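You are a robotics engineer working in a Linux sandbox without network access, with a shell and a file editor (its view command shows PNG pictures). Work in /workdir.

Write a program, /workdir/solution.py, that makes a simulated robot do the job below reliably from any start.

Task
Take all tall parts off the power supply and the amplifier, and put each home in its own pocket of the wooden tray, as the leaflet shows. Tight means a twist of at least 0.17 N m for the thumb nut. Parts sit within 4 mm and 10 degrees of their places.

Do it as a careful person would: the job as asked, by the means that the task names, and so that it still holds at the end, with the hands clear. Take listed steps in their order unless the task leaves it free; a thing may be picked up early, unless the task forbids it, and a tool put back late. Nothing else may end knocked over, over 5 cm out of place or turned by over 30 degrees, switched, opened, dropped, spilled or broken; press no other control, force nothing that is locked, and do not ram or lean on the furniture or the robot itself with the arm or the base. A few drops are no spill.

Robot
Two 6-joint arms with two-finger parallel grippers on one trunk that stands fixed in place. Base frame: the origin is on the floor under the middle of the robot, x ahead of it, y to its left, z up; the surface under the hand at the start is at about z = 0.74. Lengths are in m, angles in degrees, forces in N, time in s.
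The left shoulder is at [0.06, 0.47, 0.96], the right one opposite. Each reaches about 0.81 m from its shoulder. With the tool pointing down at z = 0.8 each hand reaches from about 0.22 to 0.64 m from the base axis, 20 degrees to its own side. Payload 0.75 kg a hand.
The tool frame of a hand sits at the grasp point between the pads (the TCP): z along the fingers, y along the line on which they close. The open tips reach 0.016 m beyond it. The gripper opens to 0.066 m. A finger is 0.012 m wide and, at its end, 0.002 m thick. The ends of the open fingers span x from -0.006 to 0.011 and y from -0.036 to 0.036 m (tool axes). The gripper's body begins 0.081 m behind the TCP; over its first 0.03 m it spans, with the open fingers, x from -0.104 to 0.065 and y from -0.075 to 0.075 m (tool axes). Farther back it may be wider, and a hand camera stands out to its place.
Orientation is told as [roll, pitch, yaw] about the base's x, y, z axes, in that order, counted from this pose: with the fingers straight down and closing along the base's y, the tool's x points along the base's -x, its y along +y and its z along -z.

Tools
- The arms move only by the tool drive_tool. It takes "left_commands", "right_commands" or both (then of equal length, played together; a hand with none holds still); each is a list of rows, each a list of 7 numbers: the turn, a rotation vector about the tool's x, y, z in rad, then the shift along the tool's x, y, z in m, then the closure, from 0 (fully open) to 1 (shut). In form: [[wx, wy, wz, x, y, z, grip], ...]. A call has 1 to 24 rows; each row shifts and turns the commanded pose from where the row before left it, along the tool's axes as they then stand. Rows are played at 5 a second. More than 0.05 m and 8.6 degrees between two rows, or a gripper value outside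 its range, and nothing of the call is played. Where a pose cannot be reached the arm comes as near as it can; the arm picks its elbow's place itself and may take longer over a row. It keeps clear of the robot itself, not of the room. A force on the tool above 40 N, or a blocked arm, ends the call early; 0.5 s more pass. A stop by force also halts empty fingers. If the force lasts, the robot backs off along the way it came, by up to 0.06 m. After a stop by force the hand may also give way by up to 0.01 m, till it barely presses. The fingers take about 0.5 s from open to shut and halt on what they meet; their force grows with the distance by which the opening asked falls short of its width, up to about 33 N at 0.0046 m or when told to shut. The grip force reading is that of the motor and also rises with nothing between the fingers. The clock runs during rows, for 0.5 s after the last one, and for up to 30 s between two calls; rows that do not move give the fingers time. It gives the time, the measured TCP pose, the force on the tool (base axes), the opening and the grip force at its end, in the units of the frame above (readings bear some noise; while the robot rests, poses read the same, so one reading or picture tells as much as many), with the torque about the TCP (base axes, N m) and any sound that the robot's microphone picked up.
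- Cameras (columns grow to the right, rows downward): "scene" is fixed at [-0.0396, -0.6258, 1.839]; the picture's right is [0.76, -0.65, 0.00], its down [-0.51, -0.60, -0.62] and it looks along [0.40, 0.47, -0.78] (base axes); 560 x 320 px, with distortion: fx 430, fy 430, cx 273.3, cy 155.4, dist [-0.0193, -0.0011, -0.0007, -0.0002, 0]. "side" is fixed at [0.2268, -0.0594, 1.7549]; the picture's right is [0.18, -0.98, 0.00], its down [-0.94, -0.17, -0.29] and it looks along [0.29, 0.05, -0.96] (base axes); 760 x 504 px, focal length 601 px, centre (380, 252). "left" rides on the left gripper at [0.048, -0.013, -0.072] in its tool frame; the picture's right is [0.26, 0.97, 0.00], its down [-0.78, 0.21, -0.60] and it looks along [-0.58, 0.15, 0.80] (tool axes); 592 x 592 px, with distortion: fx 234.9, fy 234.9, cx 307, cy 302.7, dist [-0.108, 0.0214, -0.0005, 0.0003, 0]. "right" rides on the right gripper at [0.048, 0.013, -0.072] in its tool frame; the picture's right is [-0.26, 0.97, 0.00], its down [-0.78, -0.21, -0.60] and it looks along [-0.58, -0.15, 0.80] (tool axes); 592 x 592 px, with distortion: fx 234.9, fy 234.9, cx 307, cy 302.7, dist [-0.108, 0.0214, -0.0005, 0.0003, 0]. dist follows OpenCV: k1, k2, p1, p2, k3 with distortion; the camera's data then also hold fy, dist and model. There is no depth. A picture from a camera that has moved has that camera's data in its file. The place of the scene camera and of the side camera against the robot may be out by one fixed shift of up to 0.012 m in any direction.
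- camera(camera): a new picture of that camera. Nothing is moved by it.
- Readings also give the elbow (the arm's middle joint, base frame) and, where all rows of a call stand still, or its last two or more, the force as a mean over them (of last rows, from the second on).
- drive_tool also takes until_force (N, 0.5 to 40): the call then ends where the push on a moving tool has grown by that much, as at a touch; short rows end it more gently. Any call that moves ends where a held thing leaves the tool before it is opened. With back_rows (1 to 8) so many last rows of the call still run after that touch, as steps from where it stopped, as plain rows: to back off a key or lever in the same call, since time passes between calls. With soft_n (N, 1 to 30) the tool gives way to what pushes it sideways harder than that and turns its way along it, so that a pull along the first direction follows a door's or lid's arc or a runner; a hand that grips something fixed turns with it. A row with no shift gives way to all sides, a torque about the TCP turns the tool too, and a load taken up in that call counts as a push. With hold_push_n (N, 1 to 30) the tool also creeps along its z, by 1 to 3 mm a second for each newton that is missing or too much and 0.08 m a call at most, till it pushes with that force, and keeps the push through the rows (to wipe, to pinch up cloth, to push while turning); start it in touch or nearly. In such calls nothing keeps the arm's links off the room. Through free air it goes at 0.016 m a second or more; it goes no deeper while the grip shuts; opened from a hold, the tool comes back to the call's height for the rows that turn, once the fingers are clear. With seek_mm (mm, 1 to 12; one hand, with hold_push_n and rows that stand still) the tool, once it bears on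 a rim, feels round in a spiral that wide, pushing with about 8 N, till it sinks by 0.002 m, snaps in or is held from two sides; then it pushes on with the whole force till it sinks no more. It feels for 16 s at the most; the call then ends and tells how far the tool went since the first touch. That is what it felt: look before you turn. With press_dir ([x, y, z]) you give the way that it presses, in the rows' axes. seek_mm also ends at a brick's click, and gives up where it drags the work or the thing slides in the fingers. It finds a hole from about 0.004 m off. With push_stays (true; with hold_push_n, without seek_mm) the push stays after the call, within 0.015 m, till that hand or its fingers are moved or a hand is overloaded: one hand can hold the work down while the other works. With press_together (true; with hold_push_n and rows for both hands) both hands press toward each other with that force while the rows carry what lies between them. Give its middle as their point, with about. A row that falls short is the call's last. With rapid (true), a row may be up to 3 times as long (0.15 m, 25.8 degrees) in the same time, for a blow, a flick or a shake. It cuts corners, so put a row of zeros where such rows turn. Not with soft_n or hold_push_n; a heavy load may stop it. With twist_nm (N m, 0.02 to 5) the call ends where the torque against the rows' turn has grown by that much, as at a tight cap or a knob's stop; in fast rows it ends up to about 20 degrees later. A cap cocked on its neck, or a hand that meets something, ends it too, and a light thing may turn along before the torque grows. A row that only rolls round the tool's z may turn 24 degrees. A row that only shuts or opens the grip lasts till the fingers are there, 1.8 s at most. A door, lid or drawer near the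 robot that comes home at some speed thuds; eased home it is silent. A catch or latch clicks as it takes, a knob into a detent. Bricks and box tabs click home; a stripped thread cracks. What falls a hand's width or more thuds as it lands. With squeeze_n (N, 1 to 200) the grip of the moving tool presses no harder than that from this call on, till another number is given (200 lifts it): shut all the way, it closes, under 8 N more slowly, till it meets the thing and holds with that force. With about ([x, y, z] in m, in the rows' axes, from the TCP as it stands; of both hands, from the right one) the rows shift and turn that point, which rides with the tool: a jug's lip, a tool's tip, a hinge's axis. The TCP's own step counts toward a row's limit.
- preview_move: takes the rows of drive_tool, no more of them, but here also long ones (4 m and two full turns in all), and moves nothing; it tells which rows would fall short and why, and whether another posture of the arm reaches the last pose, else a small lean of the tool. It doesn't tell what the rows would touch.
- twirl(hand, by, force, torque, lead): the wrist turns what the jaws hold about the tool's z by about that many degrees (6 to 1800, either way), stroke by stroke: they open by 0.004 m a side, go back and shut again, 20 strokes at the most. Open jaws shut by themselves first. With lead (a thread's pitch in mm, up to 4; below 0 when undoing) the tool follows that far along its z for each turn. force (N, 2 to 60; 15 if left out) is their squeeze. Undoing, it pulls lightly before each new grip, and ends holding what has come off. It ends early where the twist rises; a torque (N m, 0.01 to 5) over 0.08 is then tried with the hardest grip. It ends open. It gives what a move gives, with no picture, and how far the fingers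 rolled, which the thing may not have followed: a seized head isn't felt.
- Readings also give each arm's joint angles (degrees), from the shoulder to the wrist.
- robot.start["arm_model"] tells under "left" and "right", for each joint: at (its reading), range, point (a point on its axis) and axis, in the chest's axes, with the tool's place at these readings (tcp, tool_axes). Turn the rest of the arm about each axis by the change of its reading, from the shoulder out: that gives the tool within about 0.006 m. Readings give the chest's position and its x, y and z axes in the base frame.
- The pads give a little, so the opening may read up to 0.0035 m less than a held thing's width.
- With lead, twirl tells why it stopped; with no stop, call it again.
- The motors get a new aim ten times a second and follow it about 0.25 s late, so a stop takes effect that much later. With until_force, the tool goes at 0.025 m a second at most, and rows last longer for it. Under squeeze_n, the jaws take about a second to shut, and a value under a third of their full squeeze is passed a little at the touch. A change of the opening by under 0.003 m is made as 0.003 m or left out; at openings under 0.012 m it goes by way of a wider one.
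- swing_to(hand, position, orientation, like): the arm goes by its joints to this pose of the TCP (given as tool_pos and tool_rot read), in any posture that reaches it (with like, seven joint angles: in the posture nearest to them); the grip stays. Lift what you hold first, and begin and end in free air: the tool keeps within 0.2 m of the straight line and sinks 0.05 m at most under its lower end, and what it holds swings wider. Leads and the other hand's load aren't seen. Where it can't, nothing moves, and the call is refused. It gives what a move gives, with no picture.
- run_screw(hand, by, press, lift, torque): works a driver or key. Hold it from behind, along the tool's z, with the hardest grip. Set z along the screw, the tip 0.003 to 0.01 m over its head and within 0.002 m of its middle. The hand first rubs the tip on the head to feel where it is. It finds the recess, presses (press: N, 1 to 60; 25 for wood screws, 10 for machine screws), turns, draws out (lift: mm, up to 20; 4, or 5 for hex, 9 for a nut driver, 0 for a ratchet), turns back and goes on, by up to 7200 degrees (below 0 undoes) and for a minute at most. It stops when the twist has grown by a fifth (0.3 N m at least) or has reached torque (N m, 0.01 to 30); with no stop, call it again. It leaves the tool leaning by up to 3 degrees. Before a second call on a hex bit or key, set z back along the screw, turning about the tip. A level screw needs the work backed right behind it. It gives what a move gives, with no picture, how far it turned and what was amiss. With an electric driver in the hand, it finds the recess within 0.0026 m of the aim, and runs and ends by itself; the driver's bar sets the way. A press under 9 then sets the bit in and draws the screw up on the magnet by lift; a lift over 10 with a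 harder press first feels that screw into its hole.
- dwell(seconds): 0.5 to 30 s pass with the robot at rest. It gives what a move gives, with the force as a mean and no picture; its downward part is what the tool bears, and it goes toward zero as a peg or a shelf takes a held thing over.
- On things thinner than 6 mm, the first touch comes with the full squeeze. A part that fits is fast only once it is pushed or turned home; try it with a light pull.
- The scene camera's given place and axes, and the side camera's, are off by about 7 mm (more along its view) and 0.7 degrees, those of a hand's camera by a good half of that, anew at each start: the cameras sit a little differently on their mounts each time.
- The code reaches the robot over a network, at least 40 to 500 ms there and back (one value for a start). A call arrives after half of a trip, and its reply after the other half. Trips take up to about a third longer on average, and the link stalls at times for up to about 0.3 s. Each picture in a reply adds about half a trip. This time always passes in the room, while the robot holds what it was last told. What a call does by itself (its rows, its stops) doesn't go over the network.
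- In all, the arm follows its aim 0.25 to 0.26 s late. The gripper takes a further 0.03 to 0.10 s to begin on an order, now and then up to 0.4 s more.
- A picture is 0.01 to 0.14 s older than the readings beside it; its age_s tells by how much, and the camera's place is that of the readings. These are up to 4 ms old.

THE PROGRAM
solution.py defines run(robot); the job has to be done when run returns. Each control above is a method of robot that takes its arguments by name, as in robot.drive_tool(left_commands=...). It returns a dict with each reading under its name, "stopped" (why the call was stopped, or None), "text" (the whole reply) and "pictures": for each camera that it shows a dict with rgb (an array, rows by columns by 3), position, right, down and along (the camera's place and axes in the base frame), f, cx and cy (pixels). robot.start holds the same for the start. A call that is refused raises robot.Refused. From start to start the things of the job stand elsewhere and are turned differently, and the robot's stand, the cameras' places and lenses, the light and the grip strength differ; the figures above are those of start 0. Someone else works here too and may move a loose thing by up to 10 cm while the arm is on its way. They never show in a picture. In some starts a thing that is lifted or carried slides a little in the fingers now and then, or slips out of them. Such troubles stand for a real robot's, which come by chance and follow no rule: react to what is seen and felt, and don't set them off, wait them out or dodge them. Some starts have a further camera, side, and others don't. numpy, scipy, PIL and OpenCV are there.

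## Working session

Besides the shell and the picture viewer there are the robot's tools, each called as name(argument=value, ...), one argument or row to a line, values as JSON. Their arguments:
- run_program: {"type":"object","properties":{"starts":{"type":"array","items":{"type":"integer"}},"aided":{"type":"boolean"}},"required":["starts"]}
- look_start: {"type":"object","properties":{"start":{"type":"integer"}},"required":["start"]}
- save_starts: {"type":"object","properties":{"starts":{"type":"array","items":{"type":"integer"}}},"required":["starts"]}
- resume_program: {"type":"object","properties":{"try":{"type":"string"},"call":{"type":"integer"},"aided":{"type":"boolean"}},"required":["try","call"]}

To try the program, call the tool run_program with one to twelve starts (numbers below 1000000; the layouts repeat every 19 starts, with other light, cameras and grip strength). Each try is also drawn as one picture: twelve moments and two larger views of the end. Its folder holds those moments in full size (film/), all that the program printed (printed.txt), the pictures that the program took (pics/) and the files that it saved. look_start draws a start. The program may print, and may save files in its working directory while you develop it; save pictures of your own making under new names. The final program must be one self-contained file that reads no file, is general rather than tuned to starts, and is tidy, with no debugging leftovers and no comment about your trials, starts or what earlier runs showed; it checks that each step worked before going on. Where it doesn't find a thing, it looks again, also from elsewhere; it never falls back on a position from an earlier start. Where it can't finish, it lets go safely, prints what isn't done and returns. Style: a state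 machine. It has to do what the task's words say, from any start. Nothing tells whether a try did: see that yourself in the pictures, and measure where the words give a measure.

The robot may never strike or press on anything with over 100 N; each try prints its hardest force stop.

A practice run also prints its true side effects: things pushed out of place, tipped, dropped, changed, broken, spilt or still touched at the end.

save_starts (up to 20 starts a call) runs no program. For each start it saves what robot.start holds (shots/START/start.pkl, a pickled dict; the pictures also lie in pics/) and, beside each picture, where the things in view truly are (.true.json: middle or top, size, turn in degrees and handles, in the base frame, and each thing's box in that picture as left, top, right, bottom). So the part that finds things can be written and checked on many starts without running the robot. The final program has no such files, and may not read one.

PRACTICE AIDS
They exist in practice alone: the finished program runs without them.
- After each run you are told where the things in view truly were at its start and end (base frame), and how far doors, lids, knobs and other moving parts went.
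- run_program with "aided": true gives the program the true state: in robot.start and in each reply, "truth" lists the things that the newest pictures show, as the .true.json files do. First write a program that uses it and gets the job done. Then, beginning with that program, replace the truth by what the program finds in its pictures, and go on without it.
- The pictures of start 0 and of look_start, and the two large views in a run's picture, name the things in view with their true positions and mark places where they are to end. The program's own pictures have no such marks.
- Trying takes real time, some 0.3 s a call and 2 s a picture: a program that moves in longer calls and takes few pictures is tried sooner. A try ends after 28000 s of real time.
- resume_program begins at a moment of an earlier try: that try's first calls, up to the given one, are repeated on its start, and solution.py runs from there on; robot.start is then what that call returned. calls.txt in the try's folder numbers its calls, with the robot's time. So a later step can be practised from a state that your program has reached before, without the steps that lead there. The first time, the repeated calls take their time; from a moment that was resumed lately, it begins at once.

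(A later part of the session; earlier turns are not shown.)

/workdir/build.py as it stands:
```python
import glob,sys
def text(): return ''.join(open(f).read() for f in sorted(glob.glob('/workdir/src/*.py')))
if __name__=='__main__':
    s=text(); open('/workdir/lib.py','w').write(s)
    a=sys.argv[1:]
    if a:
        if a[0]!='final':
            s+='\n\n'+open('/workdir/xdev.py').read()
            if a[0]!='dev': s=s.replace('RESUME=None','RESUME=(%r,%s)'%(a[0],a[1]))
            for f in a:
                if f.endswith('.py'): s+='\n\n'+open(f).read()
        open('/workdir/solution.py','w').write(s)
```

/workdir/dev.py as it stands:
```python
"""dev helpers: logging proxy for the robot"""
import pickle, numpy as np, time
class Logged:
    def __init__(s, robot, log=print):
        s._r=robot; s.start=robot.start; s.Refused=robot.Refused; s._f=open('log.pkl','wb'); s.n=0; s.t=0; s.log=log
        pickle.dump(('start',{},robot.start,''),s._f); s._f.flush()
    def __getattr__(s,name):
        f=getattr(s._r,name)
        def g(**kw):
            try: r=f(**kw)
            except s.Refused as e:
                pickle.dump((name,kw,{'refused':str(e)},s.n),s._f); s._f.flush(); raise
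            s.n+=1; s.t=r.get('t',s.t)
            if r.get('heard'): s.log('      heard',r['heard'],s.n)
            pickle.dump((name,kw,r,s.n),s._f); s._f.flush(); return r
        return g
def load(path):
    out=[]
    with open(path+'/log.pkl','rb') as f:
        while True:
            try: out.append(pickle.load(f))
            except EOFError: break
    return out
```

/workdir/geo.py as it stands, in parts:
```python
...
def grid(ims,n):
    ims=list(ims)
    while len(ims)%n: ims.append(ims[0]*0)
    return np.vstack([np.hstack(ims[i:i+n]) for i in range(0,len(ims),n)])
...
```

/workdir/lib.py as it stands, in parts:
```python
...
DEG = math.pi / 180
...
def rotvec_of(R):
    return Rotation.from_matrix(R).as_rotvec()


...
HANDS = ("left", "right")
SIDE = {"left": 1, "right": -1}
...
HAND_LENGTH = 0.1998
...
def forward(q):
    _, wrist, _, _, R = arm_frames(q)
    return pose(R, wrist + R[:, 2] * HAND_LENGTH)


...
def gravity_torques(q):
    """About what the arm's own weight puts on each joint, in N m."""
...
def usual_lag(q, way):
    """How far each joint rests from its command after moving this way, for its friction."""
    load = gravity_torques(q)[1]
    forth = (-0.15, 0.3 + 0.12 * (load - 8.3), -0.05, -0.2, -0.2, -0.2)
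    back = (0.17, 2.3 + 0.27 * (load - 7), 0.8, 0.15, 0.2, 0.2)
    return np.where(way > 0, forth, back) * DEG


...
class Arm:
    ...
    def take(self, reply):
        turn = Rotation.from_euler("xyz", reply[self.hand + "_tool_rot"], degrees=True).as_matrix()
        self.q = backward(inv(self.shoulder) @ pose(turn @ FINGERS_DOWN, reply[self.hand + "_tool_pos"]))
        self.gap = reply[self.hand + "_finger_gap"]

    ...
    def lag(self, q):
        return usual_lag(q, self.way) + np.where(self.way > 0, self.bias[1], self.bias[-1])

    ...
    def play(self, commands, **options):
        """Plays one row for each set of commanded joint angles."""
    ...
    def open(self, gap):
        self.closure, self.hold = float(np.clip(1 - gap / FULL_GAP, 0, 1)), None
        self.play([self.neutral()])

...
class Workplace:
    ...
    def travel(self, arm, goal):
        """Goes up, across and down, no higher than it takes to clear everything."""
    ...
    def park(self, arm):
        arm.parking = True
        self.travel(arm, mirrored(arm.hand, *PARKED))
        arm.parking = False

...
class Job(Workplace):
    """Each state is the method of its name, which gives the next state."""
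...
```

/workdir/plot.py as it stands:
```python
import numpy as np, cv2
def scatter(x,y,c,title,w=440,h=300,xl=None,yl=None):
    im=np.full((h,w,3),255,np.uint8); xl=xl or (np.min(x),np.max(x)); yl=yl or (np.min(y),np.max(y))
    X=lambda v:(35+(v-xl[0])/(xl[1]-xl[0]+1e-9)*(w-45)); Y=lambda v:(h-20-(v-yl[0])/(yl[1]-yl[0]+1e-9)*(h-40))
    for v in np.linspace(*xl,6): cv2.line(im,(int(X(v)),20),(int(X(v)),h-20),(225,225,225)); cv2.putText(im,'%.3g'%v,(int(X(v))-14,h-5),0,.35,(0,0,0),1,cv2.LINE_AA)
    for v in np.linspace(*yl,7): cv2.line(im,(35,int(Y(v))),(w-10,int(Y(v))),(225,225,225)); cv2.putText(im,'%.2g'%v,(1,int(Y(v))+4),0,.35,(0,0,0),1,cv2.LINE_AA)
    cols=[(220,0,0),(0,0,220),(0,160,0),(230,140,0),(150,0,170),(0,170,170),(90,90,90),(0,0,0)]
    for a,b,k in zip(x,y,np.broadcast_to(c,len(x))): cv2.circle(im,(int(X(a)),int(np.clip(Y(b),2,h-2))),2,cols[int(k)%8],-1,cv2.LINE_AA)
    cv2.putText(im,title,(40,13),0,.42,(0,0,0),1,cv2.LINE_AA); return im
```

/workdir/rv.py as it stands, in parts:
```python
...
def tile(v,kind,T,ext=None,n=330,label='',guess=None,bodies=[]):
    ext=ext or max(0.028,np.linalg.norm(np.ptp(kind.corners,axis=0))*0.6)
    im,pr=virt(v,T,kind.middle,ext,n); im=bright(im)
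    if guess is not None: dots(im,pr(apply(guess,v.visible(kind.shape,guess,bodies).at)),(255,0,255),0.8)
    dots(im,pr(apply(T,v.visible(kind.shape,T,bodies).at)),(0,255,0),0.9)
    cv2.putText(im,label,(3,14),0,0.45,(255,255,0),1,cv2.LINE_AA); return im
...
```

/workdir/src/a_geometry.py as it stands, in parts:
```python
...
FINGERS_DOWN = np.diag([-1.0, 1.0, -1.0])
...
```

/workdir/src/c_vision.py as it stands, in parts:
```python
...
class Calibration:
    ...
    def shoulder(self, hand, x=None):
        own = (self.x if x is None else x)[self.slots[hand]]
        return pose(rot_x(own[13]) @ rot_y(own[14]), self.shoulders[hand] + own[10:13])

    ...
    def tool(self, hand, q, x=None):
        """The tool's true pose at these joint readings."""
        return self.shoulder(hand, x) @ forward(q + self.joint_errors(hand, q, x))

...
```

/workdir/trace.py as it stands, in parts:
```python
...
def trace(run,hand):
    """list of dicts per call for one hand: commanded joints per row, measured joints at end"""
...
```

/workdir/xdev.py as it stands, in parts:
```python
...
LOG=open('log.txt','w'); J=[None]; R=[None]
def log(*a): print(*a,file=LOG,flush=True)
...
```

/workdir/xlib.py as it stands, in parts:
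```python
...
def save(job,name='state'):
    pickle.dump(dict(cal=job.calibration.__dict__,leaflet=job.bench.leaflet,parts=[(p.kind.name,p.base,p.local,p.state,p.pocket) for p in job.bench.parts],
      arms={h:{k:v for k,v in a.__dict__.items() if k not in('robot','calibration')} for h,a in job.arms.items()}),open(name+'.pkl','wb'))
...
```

View /workdir/v/lag.png

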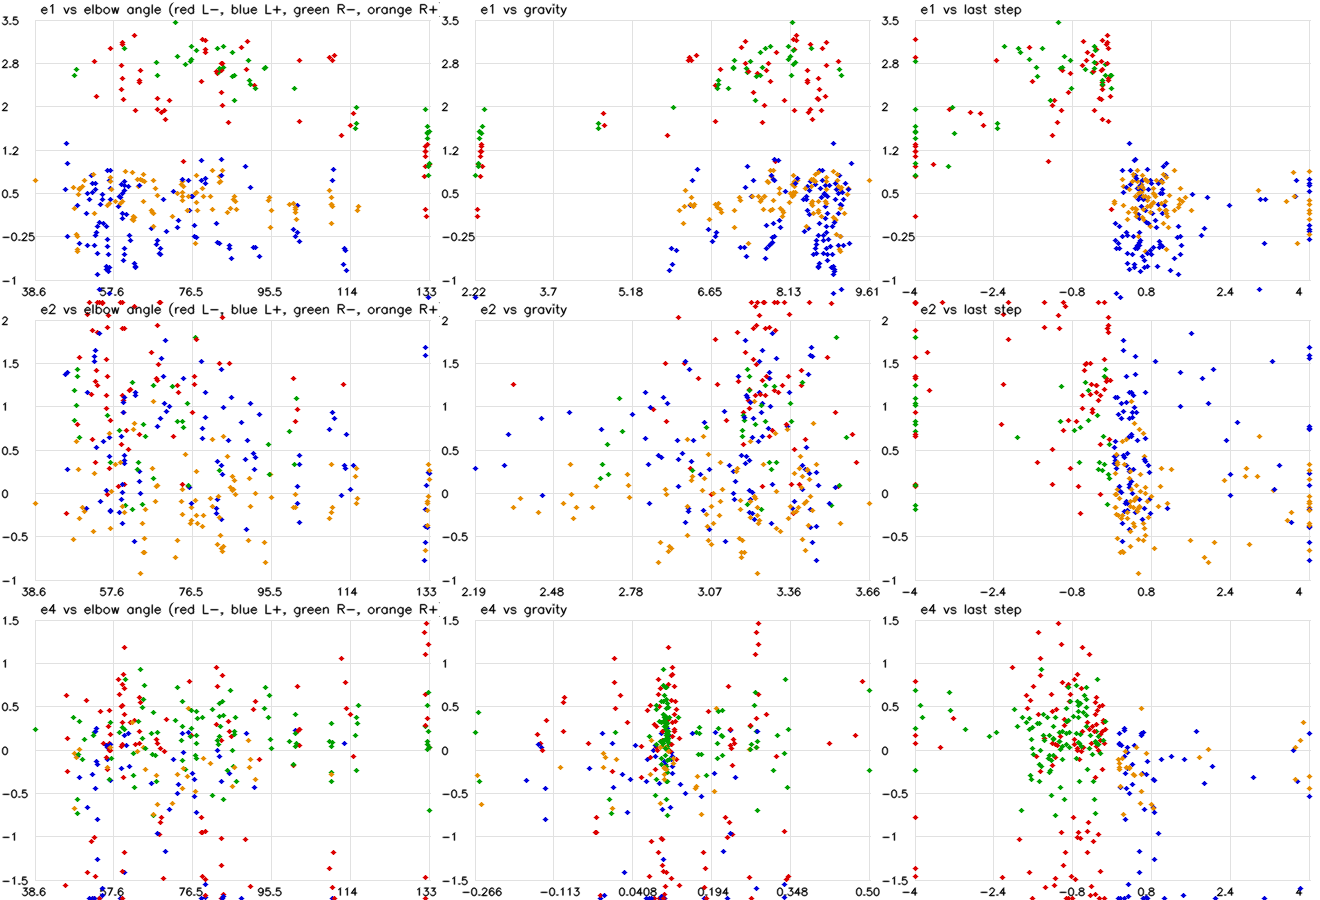

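```bash
cd /workdir && python3 - <<'EOF'
import pickle,numpy as np,geo
from plot import scatter
from lib import *
A=pickle.load(open('/workdir/lag.pkl','rb')); ims=[]
for run in('012_start1','012_start3'):
  for h in HANDS:
    D=[d for d in A if d['run']==run and d['h']==h and d['kind']=='drive' and d['st'] in('survey','search','reach','carry','grip','finish','release','unscrew') and len(d['rows'])>3 and (d['st']!='unscrew')]
    # residual in world translation after removing usual lag
    n=np.array([d['n'] for d in D]); r=[]
    for d in D:
        c=d['q']-usual_lag(d['q'],np.where(d['last']>0,1,-1)); A_,B_=forward(c),forward(d['c'])
        r.append(np.r_[(A_[:3,3]-B_[:3,3])*1e3,rotvec_of(A_[:3,:3]@B_[:3,:3].T)/DEG])
    r=np.array(r)
    ims+=[scatter(np.tile(n,3),r[:,:3].T.ravel(),np.repeat([0,2,1],len(n)),run+h+' shift xyz (red green blue)',w=660,h=240,xl=(0,800),yl=(-12,12)),scatter(np.tile(n,3),r[:,3:].T.ravel(),np.repeat([0,2,1],len(n)),'turn',w=660,h=240,xl=(0,800),yl=(-3,3))]
geo.save('lag',geo.grid(ims,2))
EOF
```

```text
(no output)
```

View /workdir/v/lag.png

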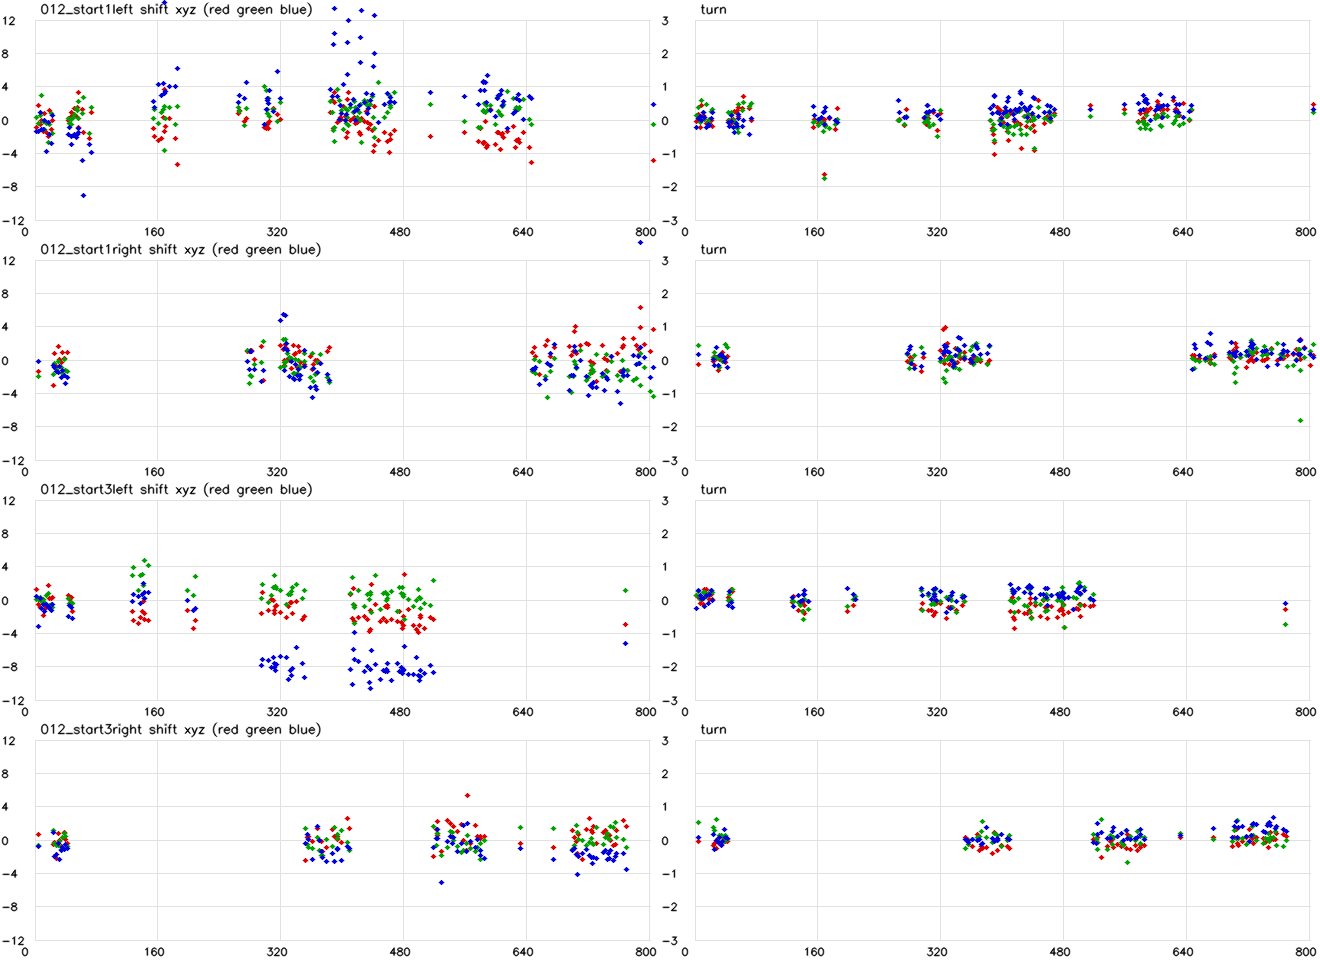

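```bash
cd /workdir && python3 - <<'EOF'
from dev import load
import re,collections
for run in('012_start1','012_start3'):
    L=load('runs/'+run); C=collections.defaultdict(list)
    for c,kw,r,n in L[1:]:
        for l in r.get('text','').split('\n'):
            if not re.match(r'(left_|right_|chest|t:)',l): C[(c,re.sub(r'[-\d.]+','#',l))].append((n,l))
    for k,v in C.items(): print(run,k[0],len(v),[x[0] for x in v[:12]],v[0][1][:250])
    print(set(k for c,kw,r,n in L[1:] for k in r))
    del L
EOF
python3 - <<'EOF'
import sys; sys.path.insert(0,'/workdir')
import pickle
from lib import *
np.set_printoptions(linewidth=220,precision=1,suppress=True,floatmode='fixed')
A=pickle.load(open('/workdir/lag.pkl','rb'))
for d in A:
    if d['run']=='012_start3' and d['h']=='left' and 208<=d['n']<=297:
        A_,B_=forward(d['q']),forward(d['c']); print(d['n'],len(d['rows'])-1,'z %.1f'%(A_[2,3]*1e3+220),'dz %.1f'%((A_[2,3]-B_[2,3])*1e3),end=' | ')
EOF
```

```text
012_start1 drive_tool 457 [2, 5, 7, 9, 11, 13, 15, 17, 19, 21, 23, 43] left joints allow a turn about the tool's z of: [190.0, -160.0]
012_start1 drive_tool 209 [4, 24, 26, 28, 30, 32, 34, 36, 38, 40, 42, 276] right joints allow a turn about the tool's z of: [160.0, -190.0]
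012_start1 camera 137 [6, 8, 10, 12, 14, 16, 18, 20, 22, 25, 27, 29] taken
012_start1 drive_tool 13 [348, 370, 466, 591, 612, 633, 652, 674, 705, 729, 748, 767] heard: pop
{'t', 'right_tool_rot', 'right_ft_force', 'left_joint angles', 'text', 'stopped', 'right_grip_force', 'taken', 'right_mean force', 'heard', 'left_mean force', "right joints allow a turn about the tool's z of", 'left_grip_force', 'right_torque', 'chest axes', 'chest position', 'right_tool_pos', 'right_finger_gap', 'left_elbow', 'left_ft_force', 'right_joint angles', 'left_tool_rot', 'left_tool_pos', 'right_elbow', 'pictures', "left joints allow a turn about the tool's z of", 'left_torque', 'left_finger_gap'}
012_start3 drive_tool 380 [2, 5, 7, 9, 11, 13, 15, 17, 19, 21, 23, 43] left joints allow a turn about the tool's z of: [190.0, -160.0]
012_start3 drive_tool 256 [4, 24, 26, 28, 30, 32, 34, 36, 38, 40, 42, 352] right joints allow a turn about the tool's z of: [160.0, -190.0]
012_start3 camera 131 [6, 8, 10, 12, 14, 16, 18, 20, 22, 25, 27, 29] taken
012_start3 drive_tool 11 [377, 397, 441, 462, 482, 505, 527, 547, 565, 710, 751] heard: pop
{'t', 'right_tool_rot', 'right_ft_force', 'left_joint angles', 'text', 'stopped', 'right_grip_force', 'taken', 'right_mean force', 'heard', 'left_mean force', "right joints allow a turn about the tool's z of", 'left_grip_force', 'right_torque', 'chest axes', 'chest position', 'right_tool_pos', 'right_finger_gap', 'left_elbow', 'left_ft_force', 'right_joint angles', 'left_tool_rot', 'left_tool_pos', 'right_elbow', 'pictures', "left joints allow a turn about the tool's z of", 'left_torque', 'left_finger_gap'}
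208 1 z 61.9 dz -20.1 | 209 16 z 116.8 dz -23.9 | 210 1 z 116.8 dz -23.9 | 211 23 z 103.0 dz -22.6 | 212 1 z 103.3 dz -14.5 | 213 4 z 92.8 dz -2.7 | 214 5 z 82.2 dz -2.5 | 215 2 z 82.0 dz -15.6 | 216 21 z 81.9 dz -10.1 | 217 20 z 82.4 dz -21.8 | 218 5 z 82.5 dz -34.3 | 219 1 z 82.5 dz -15.4 | 220 1 z 82.7 dz -15.2 | 221 21 z 85.2 dz -7.6 | 222 20 z 80.6 dz -24.5 | 223 4 z 85.0 dz -26.6 | 224 4 z 80.5 dz -5.6 | 225 4 z 86.0 dz -25.2 | 226 2 z 86.2 dz -15.7 | 227 21 z 86.1 dz -6.6 | 228 20 z 86.6 dz -19.3 | 229 5 z 86.8 dz -33.3 | 230 1 z 86.4 dz -16.3 | 231 1 z 86.5 dz -15.8 | 232 21 z 84.7 dz -8.9 | 233 20 z 81.1 dz -25.7 | 234 4 z 83.7 dz -27.8 | 235 2 z 83.9 dz -15.7 | 236 21 z 84.2 dz -9.4 | 237 21 z 84.5 dz -22.5 | 238 5 z 85.0 dz -33.2 | 239 1 z 84.8 dz -16.1 | 240 1 z 84.9 dz -15.8 | 241 21 z 84.7 dz -9.8 | 242 20 z 81.1 dz -26.7 | 243 4 z 83.1 dz -29.5 | 244 4 z 81.9 dz -27.3 | 245 4 z 83.8 dz -31.2 | 246 2 z 84.2 dz -17.3 | 247 21 z 84.7 dz -9.7 | 248 20 z 84.9 dz -26.5 | 249 5 z 85.5 dz -36.1 | 250 1 z 85.3 dz -17.9 | 251 1 z 85.4 dz -17.6 | 252 21 z 84.7 dz -10.6 | 253 20 z 84.0 dz -28.2 | 254 4 z 86.5 dz -30.0 | 255 4 z 84.7 dz -10.4 | 256 4 z 83.1 dz -28.2 | 257 2 z 83.4 dz -18.5 | 258 21 z 83.6 dz -13.0 | 259 21 z 84.0 dz -29.0 | 260 5 z 84.3 dz -36.8 | 261 1 z 84.3 dz -18.7 | 262 1 z 84.3 dz -18.7 | 263 21 z 85.4 dz -12.1 | 264 20 z 85.5 dz -28.4 | 265 4 z 87.4 dz -30.4 | 266 4 z 86.9 dz -10.1 | 267 4 z 85.8 dz -27.5 | 268 2 z 85.9 dz -18.7 | 269 21 z 85.9 dz -11.8 | 270 20 z 86.3 dz -27.4 | 271 5 z 87.1 dz -36.0 | 272 1 z 86.9 dz -19.0 | 273 1 z 86.7 dz -19.0 | 274 21 z 85.6 dz -12.9 | 275 20 z 84.6 dz -29.9 | 276 4 z 86.0 dz -32.2 | 277 4 z 87.8 dz -31.4 | 278 4 z 86.0 dz -30.2 | 279 2 z 86.2 dz -19.7 | 280 21 z 86.3 dz -12.2 | 281 21 z 86.6 dz -30.3 | 282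 5 z 87.2 dz -37.7 | 283 1 z 87.0 dz -20.1 | 284 1 z 86.7 dz -20.2 | 285 21 z 85.2 dz -14.1 | 286 20 z 86.7 dz -31.0 | 287 4 z 86.2 dz -31.5 | 288 4 z 87.1 dz -32.2 | 289 4 z 87.6 dz -32.6 | 290 2 z 87.8 dz -21.3 | 291 21 z 88.0 dz -11.3 | 292 21 z 87.9 dz -32.9 | 293 5 z 94.5 dz -36.4 | 294 5 z 100.2 dz -36.7 | 295 17 z 99.3 dz -14.9 | 296 17 z 58.5 dz -10.8 | 297 1 z 58.4 dz -10.8 | 
```

```bash
cd /workdir && cat > t_tau.py <<'EOF'
from trace import *
import pickle,sys,re
def jac(q):
    T=forward(q); J=np.zeros((6,6))
    for j in range(6):
        B=forward(q+np.eye(6)[j]*1e-6); J[:3,j]=(B[:3,3]-T[:3,3])/1e-6; J[3:,j]=rotvec_of(B[:3,:3]@T[:3,:3].T)/1e-6
    return J
if __name__=='__main__':
  D=[]
  for run in sys.argv[1:]:
    txt=open(f'runs/{run}/log.txt').read()
    marks=[(int(m[2]),m[1].lower()) for m in re.finditer(r'^\s*([A-Za-z_]+) (\d+) t',txt,re.M)]
    for h in HANDS:
        T=trace('runs/'+run,h)
        for p,d in zip(T,T[1:]):
            if d['kind']!='drive': continue
            st=[s for n,s in marks if n<d['tag']][-1]; r=d['r']
            rows=np.r_[p['rows'][-1:],d['rows']]; dr=np.diff(rows,axis=0)
            last=np.array([next((x for x in dr[::-1,j] if abs(x)>0.01*DEG),0) for j in range(6)])
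            w=np.r_[r[h+'_ft_force'],r[h+'_torque']]
            D.append(dict(run=run,h=h,n=d['tag'],st=st,q=d['q'],q0=p['q'],c=rows[-1],c0=rows[0],last=last,rows=rows,g=gravity_torques(d['q']),tau=jac(d['q']).T@w,w=w,mean=r.get(h+'_mean force'),ja=r[h+'_joint angles']))
  pickle.dump(D,open('tau.pkl','wb'))
EOF
python3 t_tau.py 012_start1 012_start3; python3 - <<'EOF'
import sys; sys.path.insert(0,'/workdir')
import pickle,geo
from lib import *
from plot import scatter
np.set_printoptions(linewidth=220,precision=3,suppress=True)
A=pickle.load(open('/workdir/tau.pkl','rb'))
print(A[30]['mean'],A[30]['w'])
ims=[]
for run,h in (('012_start3','right'),('012_start1','right')):
  D=[d for d in A if d['run']==run and d['h']==h]
  e=np.array([d['q']-d['c'] for d in D])/DEG; tau=np.array([d['tau'] for d in D]); g=np.array([d['g'] for d in D])
  for j in range(6):
    X=np.c_[e[:,j],g[:,j],np.ones(len(D))]; b=np.linalg.lstsq(X,tau[:,j],rcond=None)[0]; print(run,j,b,'res',(tau[:,j]-X@b).std(),'in deg',(tau[:,j]-X@b).std()/abs(b[0]))
    ims.append(scatter(e[:,j],tau[:,j],[ 1 if 320<=d['n']<=329 else 0 for d in D],'%s j%d tau vs e'%(run,j)))
geo.save('lag',geo.grid(ims,3))
EOF
```

```text
[2.1, -1.63, 3.94] [ 4.4  -3.9   4.6   0.32  0.32 -0.15]
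012_start3 0 [ 0.803  0.    -0.034] res 0.34350416803608713 in deg 0.4278150666236736
012_start3 1 [ 1.337 -0.042 -1.564] res 1.90506933119914 in deg 1.4243528840174644
012_start3 2 [ 3.413 -0.13  -0.34 ] res 2.232118394209928 in deg 0.6539943824339823
012_start3 3 [ 0.027  0.227 -0.01 ] res 0.12378973400770593 in deg 4.571617058209787
012_start3 4 [ 0.963 -1.598  0.264] res 1.8109632769836892 in deg 1.8808199727386194
012_start3 5 [ 0.017  0.    -0.004] res 0.036337569796317644 in deg 2.0972906891552516
012_start1 0 [0.339 0.    0.089] res 0.39585210809444454 in deg 1.166918684184681
012_start1 1 [ 1.071  0.075 -1.93 ] res 1.8430271508891 in deg 1.720191612573644
012_start1 2 [ 2.582  0.143 -1.216] res 2.643105468450617 in deg 1.0237206964222458
012_start1 3 [ 0.093  0.63  -0.019] res 0.1376788119174322 in deg 1.477050741582811
012_start1 4 [1.071 0.959 0.012] res 1.9316721708461395 in deg 1.8036272603865395
012_start1 5 [0.012 0.    0.   ] res 0.03453430186562112 in deg 2.800084970516356
```

View /workdir/v/lag.png

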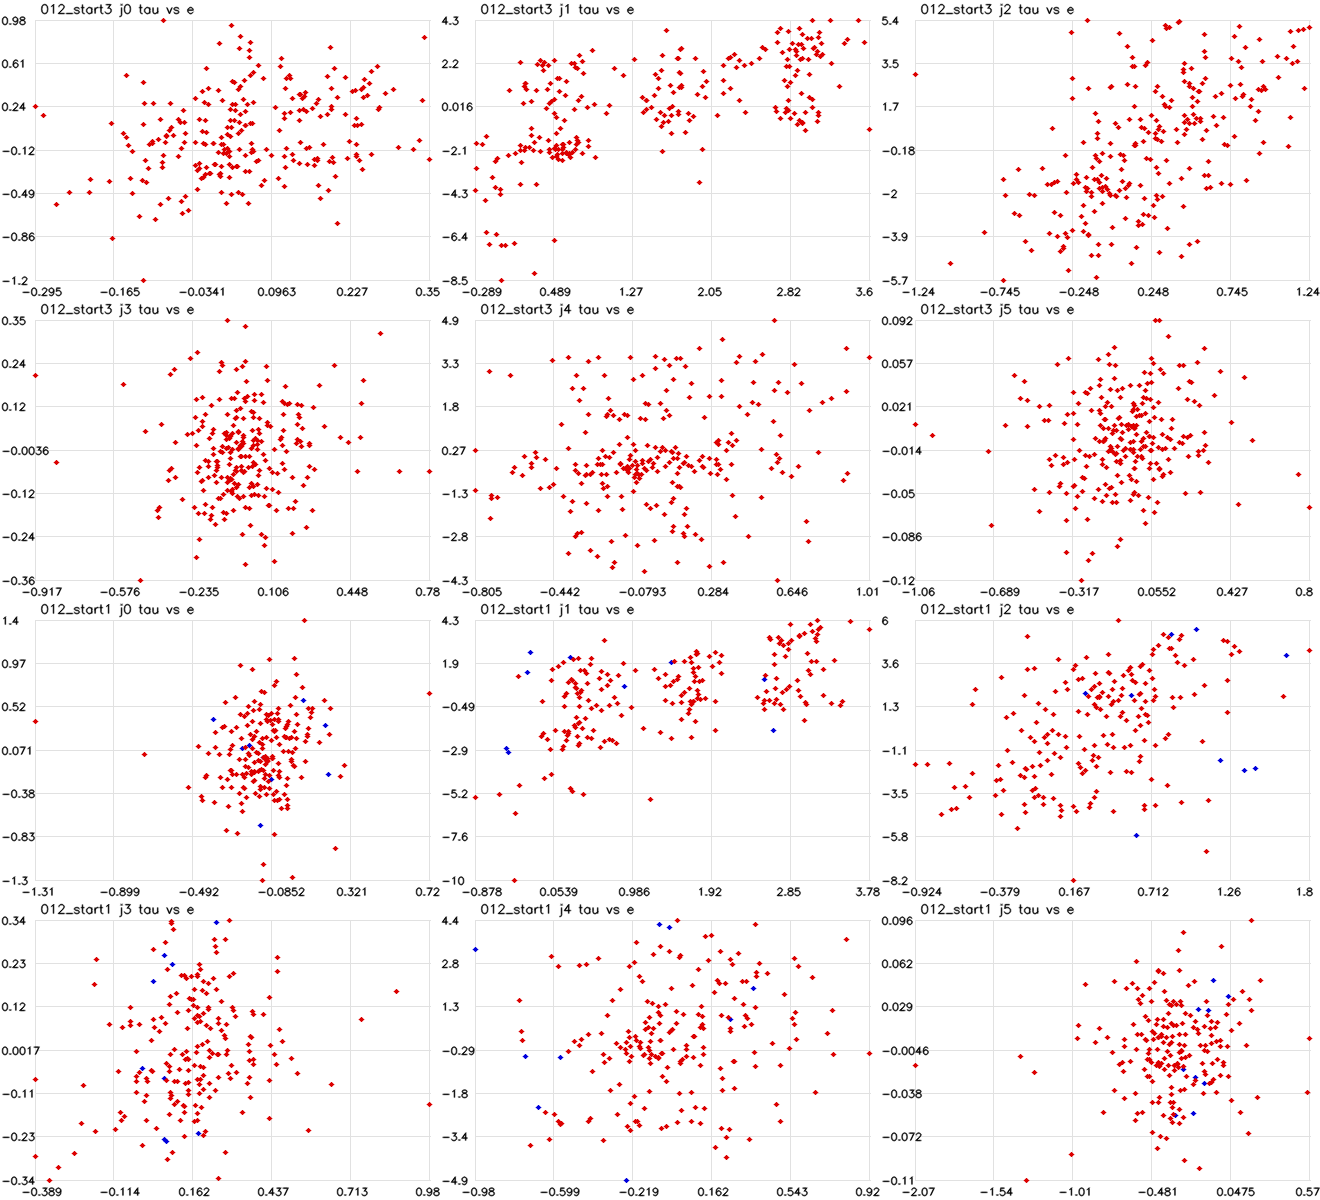

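```bash
cd /workdir && python3 - <<'EOF'
import sys; sys.path.insert(0,'/workdir')
import pickle,geo
from lib import *
from plot import scatter
from t_tau import jac
np.set_printoptions(linewidth=220,precision=3,suppress=True)
A=pickle.load(open('/workdir/tau.pkl','rb'))
ims=[]
def taus(d):
    q=d['q']; J=jac(q); w=d['w']; T=forward(q)
    Jw=J[:3,:3]+np.cross(J[3:,:3].T,-T[:3,2]*HAND_LENGTH).T
    return np.r_[Jw.T@w[:3],J[3:,3:].T@w[3:]]
for run,h in (('012_start3','right'),('012_start1','right'),('012_start3','left')):
  D=[d for d in A if d['run']==run and d['h']==h]
  e=np.array([d['q']-d['c'] for d in D])/DEG; tau=np.array([taus(d) for d in D]); g=np.array([d['g'] for d in D])
  for j in range(6):
    X=np.c_[tau[:,j],g[:,j],np.ones(len(D))]; b=np.linalg.lstsq(X,e[:,j],rcond=None)[0]; print(run,j,b,'res deg',(e[:,j]-X@b).std(),'of',e[:,j].std())
    if j in(1,2,4): ims.append(scatter(e[:,j],tau[:,j],[ 1 if 320<=d['n']<=329 and h=='right' else 2*(h=='left' and d['n']>240) for d in D],'%s j%d tau vs e'%(run,j)))
geo.save('lag',geo.grid(ims,3))
EOF
```

```text
012_start3 0 [0.133 0.    0.057] res deg 0.11933525586698336 of 0.12651235184306642
012_start3 1 [0.37  0.138 0.35 ] res deg 0.43127306301435026 of 1.1147918372918657
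012_start3 2 [ 0.173  0.236 -0.507] res deg 0.36286354117200725 of 0.4487377084364171
012_start3 3 [ 0.348  0.893 -0.011] res deg 0.19088813617538436 of 0.20190358115946508
012_start3 4 [ 0.601 -0.193  0.027] res deg 0.3082734794854664 of 0.35721550411865494
012_start3 5 [ 0.747  0.    -0.072] res deg 0.23863314724708415 of 0.24019301273740606
012_start1 0 [ 0.127  0.    -0.127] res deg 0.17644135337251643 of 0.18199333209065363
012_start1 1 [0.432 0.095 0.602] res deg 0.41022618156187596 of 1.1464095637500886
012_start1 2 [ 0.146  0.252 -0.44 ] res deg 0.44494401848476783 of 0.494226929792828
012_start1 3 [0.638 0.466 0.167] res deg 0.1774505838787493 of 0.18729201105869275
012_start1 4 [ 0.416  0.372 -0.074] res deg 0.31996239178683816 of 0.3377932474210871
012_start1 5 [ 0.939  0.    -0.335] res deg 0.3013240685728064 of 0.3030841032045159
012_start3 0 [0.162 0.    0.103] res deg 0.15866489100575745 of 0.1680879813380052
012_start3 1 [0.341 0.014 0.959] res deg 0.6305900771399711 of 1.1407636133408956
012_start3 2 [ 0.192  1.407 -2.885] res deg 0.5427363412408162 of 0.7555580756612986
012_start3 3 [-0.127  0.604 -0.101] res deg 0.1867980653456627 of 0.190924379413943
012_start3 4 [ 0.597 -0.835 -1.039] res deg 0.615955765303132 of 0.6403023598190227
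012_start3 5 [4.163 0.    0.031] res deg 0.2792403354395967 of 0.31116406403970076
```

View /workdir/v/lag.png

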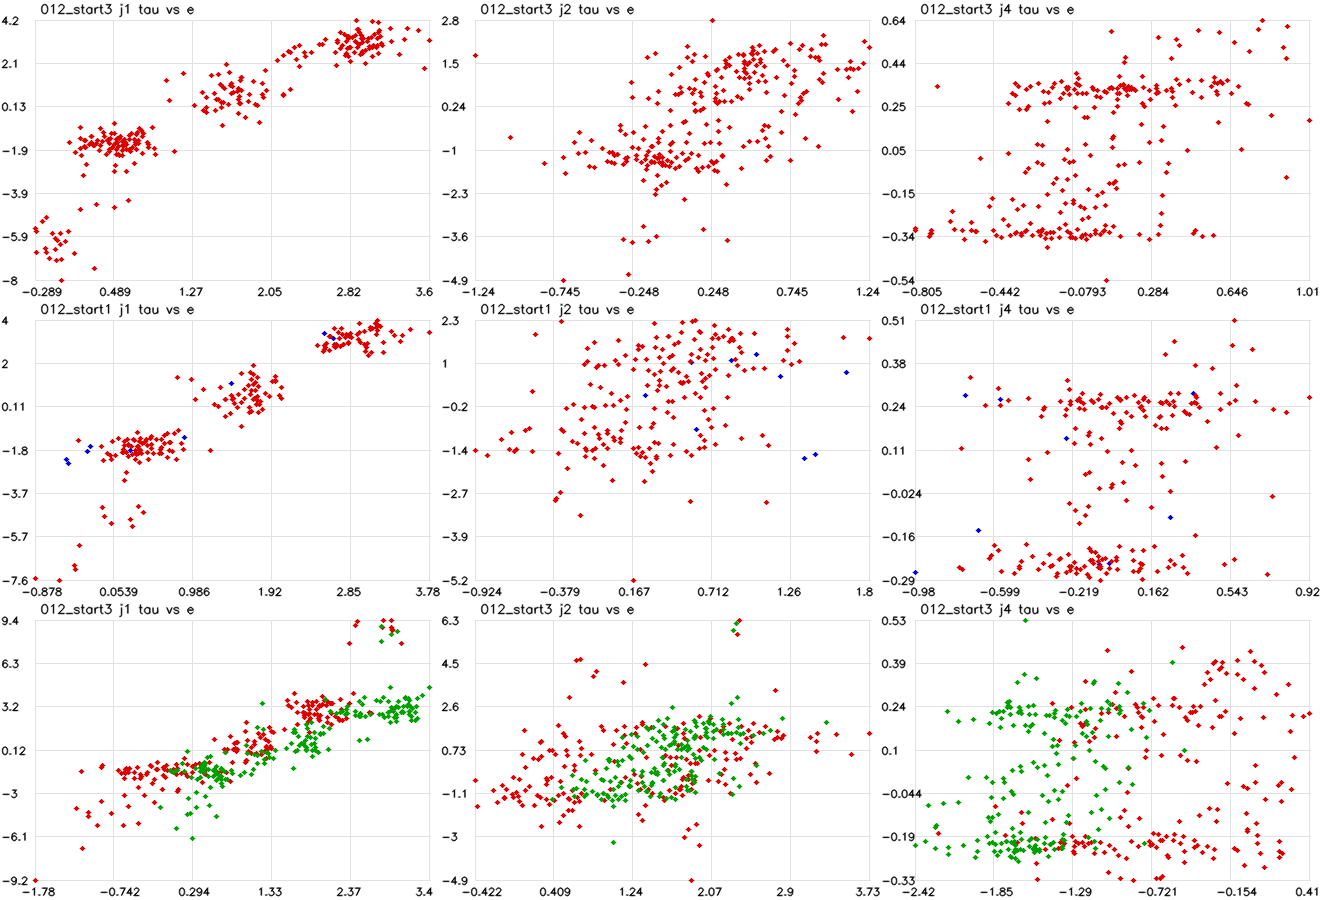

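```bash
cd /workdir && cat > t_tau2.py <<'EOF'
import pickle,geo
from lib import *
from plot import scatter
from t_tau import jac
np.set_printoptions(linewidth=220,precision=2,suppress=True,floatmode='fixed')
A=pickle.load(open('/workdir/tau.pkl','rb'))
def taus(d):
    q=d['q']; J=jac(q); w=d['w']; T=forward(q)
    Jw=J[:3,:3]+np.cross(J[3:,:3].T,-T[:3,2]*HAND_LENGTH).T
    return np.r_[Jw.T@w[:3],J[3:,3:].T@w[3:]]
def ja(d):
    q=np.radians(d['ja']); s=-SIDE[d['h']]
    return np.array([s*q[0],q[1],q[3],s*q[4],q[5],s*q[6]])
EOF
python3 - <<'EOF'
import sys; sys.path.insert(0,'/workdir')
from t_tau2 import *
D=[d for d in A if d['run']=='012_start1' and d['h']=='right']
dj=np.array([ja(d)-d['q'] for d in D])/DEG; print('joint reading - from pose: mean',dj.mean(0),'sd',dj.std(0))
for d in D:
    if 320<=d['n']<=329 or 668<=d['n']<=692: print(d['n'],d['st'][:5],len(d['rows'])-1,'dc',(d['c']-d['c0'])[[1,2,4]]/DEG,'e',(ja(d)-d['c'])[[1,2,4]]/DEG,'e',(d['q']-d['c'])[[1,2,4]]/DEG,'tau',taus(d)[[1,2,4]],'q',ja(d)[[0,1,2,4]]/DEG)
EOF
```

```text
joint reading - from pose: mean [-0.00  0.02 -0.02  0.01  0.04 -0.05] sd [0.04 0.05 0.07 0.05 0.06 0.05]
320 reach 19 dc [ 80.60 -85.20  28.69] e [-0.25  0.95 -0.10] e [-0.22  1.02 -0.09] tau [-1.69  1.31 -0.25] q [55.70 56.80 48.50 83.80]
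322 grip 1 dc [-1.68  0.28 -0.07] e [1.52 0.47 0.37] e [1.44 0.57 0.25] tau [ 1.14  1.06 -0.10] q [55.70 56.90 48.30 84.20]
323 grip 6 dc [ 4.62 -0.41 -2.93] e [-0.50  1.29 -0.49] e [-0.48  1.35 -0.57] tau [-2.43 -1.68  0.27] q [56.10 59.50 48.70 80.40]
324 grip 4 dc [ 0.24 -0.20  0.28] e [ 0.26  0.88 -0.08] e [ 0.24  0.84 -0.04] tau [-1.85  1.13 -0.24] q [55.90 60.50 48.10 81.10]
325 grip 4 dc [-3.49  0.71 -0.00] e [ 2.75  0.38 -0.08] e [ 2.64  0.60 -0.25] tau [ 3.16 -0.85  0.15] q [56.00 59.50 48.30 81.10]
326 grip 5 dc [ 3.95 -0.62 -1.01] e [-0.50  1.49 -0.76] e [-0.51  1.43 -0.74] tau [-2.24 -1.57  0.28] q [56.10 60.20 48.80 79.40]
327 grip 4 dc [ 0.32 -0.18  0.21] e [-0.22  1.58 -0.97] e [-0.25  1.64 -0.98] tau [-1.91  0.77 -0.27] q [55.80 60.80 48.70 79.40]
328 grip 4 dc [-3.16 -0.19  0.06] e [ 2.54  1.17 -0.63] e [ 2.54  1.19 -0.67] tau [ 3.35  0.66 -0.14] q [56.00 60.40 48.10 79.80]
329 grip 2 dc [ 1.34  0.32 -0.55] e [0.90 0.25 0.42] e [0.88 0.25 0.36] tau [-1.27  0.11  0.29] q [56.20 60.10 47.50 80.30]
669 grip 1 dc [ 1.25 -1.05  0.71] e [ 1.37  0.47 -0.16] e [ 1.37  0.49 -0.21] tau [ 0.43  0.50 -0.08] q [ 8.00 31.30 93.70 55.90]
670 grip 5 dc [ 3.34  1.80 -3.54] e [-0.06  0.27  0.18] e [-0.09  0.22  0.12] tau [-1.68 -1.62  0.27] q [ 8.40 33.20 95.30 52.70]
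671 grip 6 dc [ 1.98 -0.83 -2.03] e [0.35 0.50 0.51] e [0.38 0.56 0.38] tau [-1.96  1.09  0.25] q [ 8.50 35.60 94.70 51.00]
672 grip 2 dc [-1.08  0.16  0.52] e [ 1.43  0.34 -0.11] e [ 1.45  0.31 -0.13] tau [ 0.43 -0.67  0.13] q [ 8.40 35.60 94.70 50.90]
674 pull 6 dc [-2.38 -0.58  1.52] e [ 2.71  0.62 -0.03] e [ 2.65  0.62 -0.11] tau [ 2.89  1.22 -0.21] q [ 8.40 34.50 94.40 52.50]
675 pull 5 dc [-1.15  0.00  1.36] e [ 2.96  0.42 -0.19] e [ 2.85  0.50 -0.30] tau [ 3.17  1.93 -0.28] q [ 8.50 33.60 94.20 53.70]
676 carry 16 dc [ 10.34 -15.93   7.98] e [ 0.22 -0.35  0.33] e [ 0.20 -0.35  0.37] tau [-1.93 -1.55  0.26] q [29.90 41.20 77.50 62.20]
678 set_d 6 dc [ 1.72  0.49 -2.02] e [ 0.20  0.36 -0.16] e [ 0.18  0.34 -0.18] tau [-1.60 -1.26  0.26] q [29.90 42.90 78.70 59.70]
679 set_d 4 dc [ 0.05 -0.92  0.45] e [ 0.45  0.78 -0.21] e [ 0.44  0.85 -0.24] tau [-1.37  1.76 -0.25] q [29.90 43.20 78.20 60.10]
680 set_d 4 dc [-2.67 -0.02  0.00] e [ 2.83  0.60 -0.11] e [ 2.82  0.66 -0.14] tau [2.93 1.13 0.16] q [30.00 42.90 78.00 60.20]
681 set_d 8 dc [ 3.82  0.90 -1.86] e [-0.59  0.00  0.75] e [-0.59  0.03  0.65] tau [-7.60 -2.31  0.42] q [30.00 43.30 78.30 59.20]
682 set_d 6 dc [-4.70 -1.02  2.96] e [ 2.71  0.92 -0.41] e [ 2.71  0.91 -0.48] tau [ 3.40  1.89 -0.26] q [30.00 41.90 78.20 61.00]
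684 set_d 5 dc [ 3.42  0.86 -1.52] e [ 0.59 -0.04  0.22] e [ 0.61 -0.02  0.11] tau [-1.98 -0.17  0.25] q [30.10 43.20 78.10 60.10]
685 set_d 4 dc [-2.49  0.03  0.00] e [ 3.08 -0.08  0.12] e [ 3.10 -0.09  0.04] tau [ 2.52  0.91 -0.05] q [30.10 43.20 78.10 60.00]
686 set_d 4 dc [-0.15  0.05  0.00] e [ 3.13 -0.22  0.12] e [ 3.23 -0.31  0.13] tau [ 2.53 -0.92  0.27] q [30.10 43.10 78.00 60.00]
687 set_d 7 dc [ 3.77  0.27 -1.44] e [-0.44 -0.19  0.56] e [-0.40 -0.19  0.55] tau [-7.15 -3.31  0.43] q [30.00 43.30 78.30 59.00]
688 set_d 6 dc [-4.83 -1.21  2.96] e [ 2.69  0.93 -0.40] e [ 2.74  0.86 -0.36] tau [ 3.56  1.68 -0.24] q [29.80 41.60 78.20 61.00]
690 set_d 5 dc [ 3.56  1.06 -1.52] e [ 0.34 -0.03  0.42] e [ 0.31 -0.01  0.35] tau [-2.26 -0.87  0.25] q [29.90 42.80 78.30 60.30]
691 set_d 4 dc [ 0.12 -0.89 -0.03] e [0.22 0.76 0.25] e [0.22 0.87 0.15] tau [-2.09  1.15  0.26] q [30.00 42.80 78.20 60.10]
692 set_d 8 dc [ 1.38 -0.00 -1.44] e [0.15 0.56 0.59] e [0.18 0.55 0.58] tau [-3.16  0.52  0.16] q [29.90 44.10 78.00 59.00]
```

```bash
cd /workdir && cat > x6.py <<'EOF'

def run(robot):
    robot=R[0]=Logged(robot,log); job=J[0]=Job(robot); arm=job.arms['right']
    np.set_printoptions(linewidth=200,precision=2,suppress=True,floatmode='fixed')
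    job.park(job.arms['left']); job.park(arm)
    q0=np.array([56,50,48.5,0,90,30])*DEG
    job.travel(arm,arm.calibration.tool('right',q0))
    def say(tag):
        A,B=forward(arm.q),forward(arm.command)
        print('%-12s'%tag,'e',(arm.q-arm.command)/DEG,'tcp',(A[:3,3]-B[:3,3])*1e3,file=LOG,flush=True)
    c=arm.command.copy(); say('start')
    down=np.array([0,4,0,0,-3,0])*DEG
    for k in range(4):
        arm.play([c-down]*3); arm.play([c-down/2,c,c,c]); say('down')
        if k<2:
            arm.play([c]*6); say(' still')
    for k in range(3):
        arm.play([c-down]*3); arm.play([c-down*s for s in np.linspace(1,0,12)]+[c,c]); say('slow down')
    for k in range(3):
        arm.play([c-down]*3); arm.play([c-down/2,c,c,c]); say('down')
        d=np.array([0,0,0,0,0,.05])*DEG
        arm.play([c+d,c,c+d,c,c]); say(' dither')
        arm.play([c+d,c,c+d,c,c]); say(' dither')
    for k in range(3):
        arm.play([c-down]*3); arm.play([c-down/2,c]); say('down nopad')
        arm.play([c]*3); say(' still')
    for k in range(3):
        arm.play([c-down]*3); arm.play([c-down/2,c,c,c]); say('down')
        d=np.array([0,0,0,0,0,3])*DEG
        arm.play([c+d,c,c,c]); say(' spin3')
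    T=arm.shoulder@forward(c)
    for k in range(3):
        arm.play([c-down]*3)
        arm.take(robot.swing_to(hand='right',position=T[:3,3].tolist(),orientation=Rotation.from_matrix(T[:3,:3]@FINGERS_DOWN).as_euler('xyz',degrees=True).tolist())); arm.command=c; say('swing %.1f'%robot.t)
        arm.play([c]*2); say(' still %.1f'%robot.t)
    arm.play([c-down]*3)
    for k in range(12):
        arm.play([c-down/2+down*k/12]*2); say('step')
EOF
python3 build.py dev x6.py
```

```text
(no output)
```

run_program(
  starts=[1],
)

```text
start 1: the program ran to its end; ended at 128 s after 73 calls; force stops 0; side effects: none; picture: runs/013_start1/film.png
truly, at the start (base frame, m): pocket tray middle [0.484, -0.019, 0.746], turned -85.0 degrees; main transformer middle [0.51, 0.383, 0.764], turned -90.0 degrees; little choke middle [0.578, 0.3, 0.76], turned -90.0 degrees; little choke middle [0.442, 0.3, 0.76], turned -90.0 degrees; wide ring coil middle [0.51, 0.3, 0.755], turned -90.0 degrees; narrow ring coil middle [0.442, -0.291, 0.753], turned -90.0 degrees; narrow ring coil middle [0.442, -0.399, 0.753], turned -90.0 degrees; long cooling block middle [0.566, -0.291, 0.764], turned -90.0 degrees; long cooling block middle [0.566, -0.399, 0.764], turned -90.0 degrees; short cooling block middle [0.465, -0.345, 0.759], turned -90.0 degrees; fat capacitor middle [0.58, -0.345, 0.765], turned -90.0 degrees; fat capacitor middle [0.526, -0.345, 0.765], turned -90.0 degrees; slim capacitor middle [0.499, -0.291, 0.759], turned -90.0 degrees; slim capacitor middle [0.499, -0.399, 0.759], turned -90.0 degrees; shield cover middle [0.573, 0.506, 0.761], turned 76.0 degrees; steel brace middle [0.51, 0.383, 0.793], turned -90.0 degrees
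truly, at the end (base frame, m): pocket tray middle [0.484, -0.019, 0.746], turned -85.0 degrees; main transformer middle [0.51, 0.383, 0.764], turned -90.0 degrees; little choke middle [0.578, 0.3, 0.76], turned -90.0 degrees; little choke middle [0.442, 0.3, 0.76], turned -90.0 degrees; wide ring coil middle [0.51, 0.3, 0.755], turned -90.0 degrees; narrow ring coil middle [0.442, -0.291, 0.753], turned -90.0 degrees; narrow ring coil middle [0.442, -0.399, 0.753], turned -90.0 degrees; long cooling block middle [0.566, -0.291, 0.764], turned -90.0 degrees; long cooling block middle [0.566, -0.399, 0.764], turned -90.0 degrees; short cooling block middle [0.465, -0.345, 0.759], turned -90.0 degrees; fat capacitor middle [0.58, -0.345, 0.765], turned -90.0 degrees; fat capacitor middle [0.526, -0.345, 0.765], turned -90.0 degrees; slim capacitor middle [0.499, -0.291, 0.759], turned -90.0 degrees; slim capacitor middle [0.499, -0.399, 0.759], turned -90.0 degrees; shield cover middle [0.573, 0.506, 0.761], turned 76.0 degrees; steel brace middle [0.51, 0.383, 0.793], turned -90.0 degrees
```

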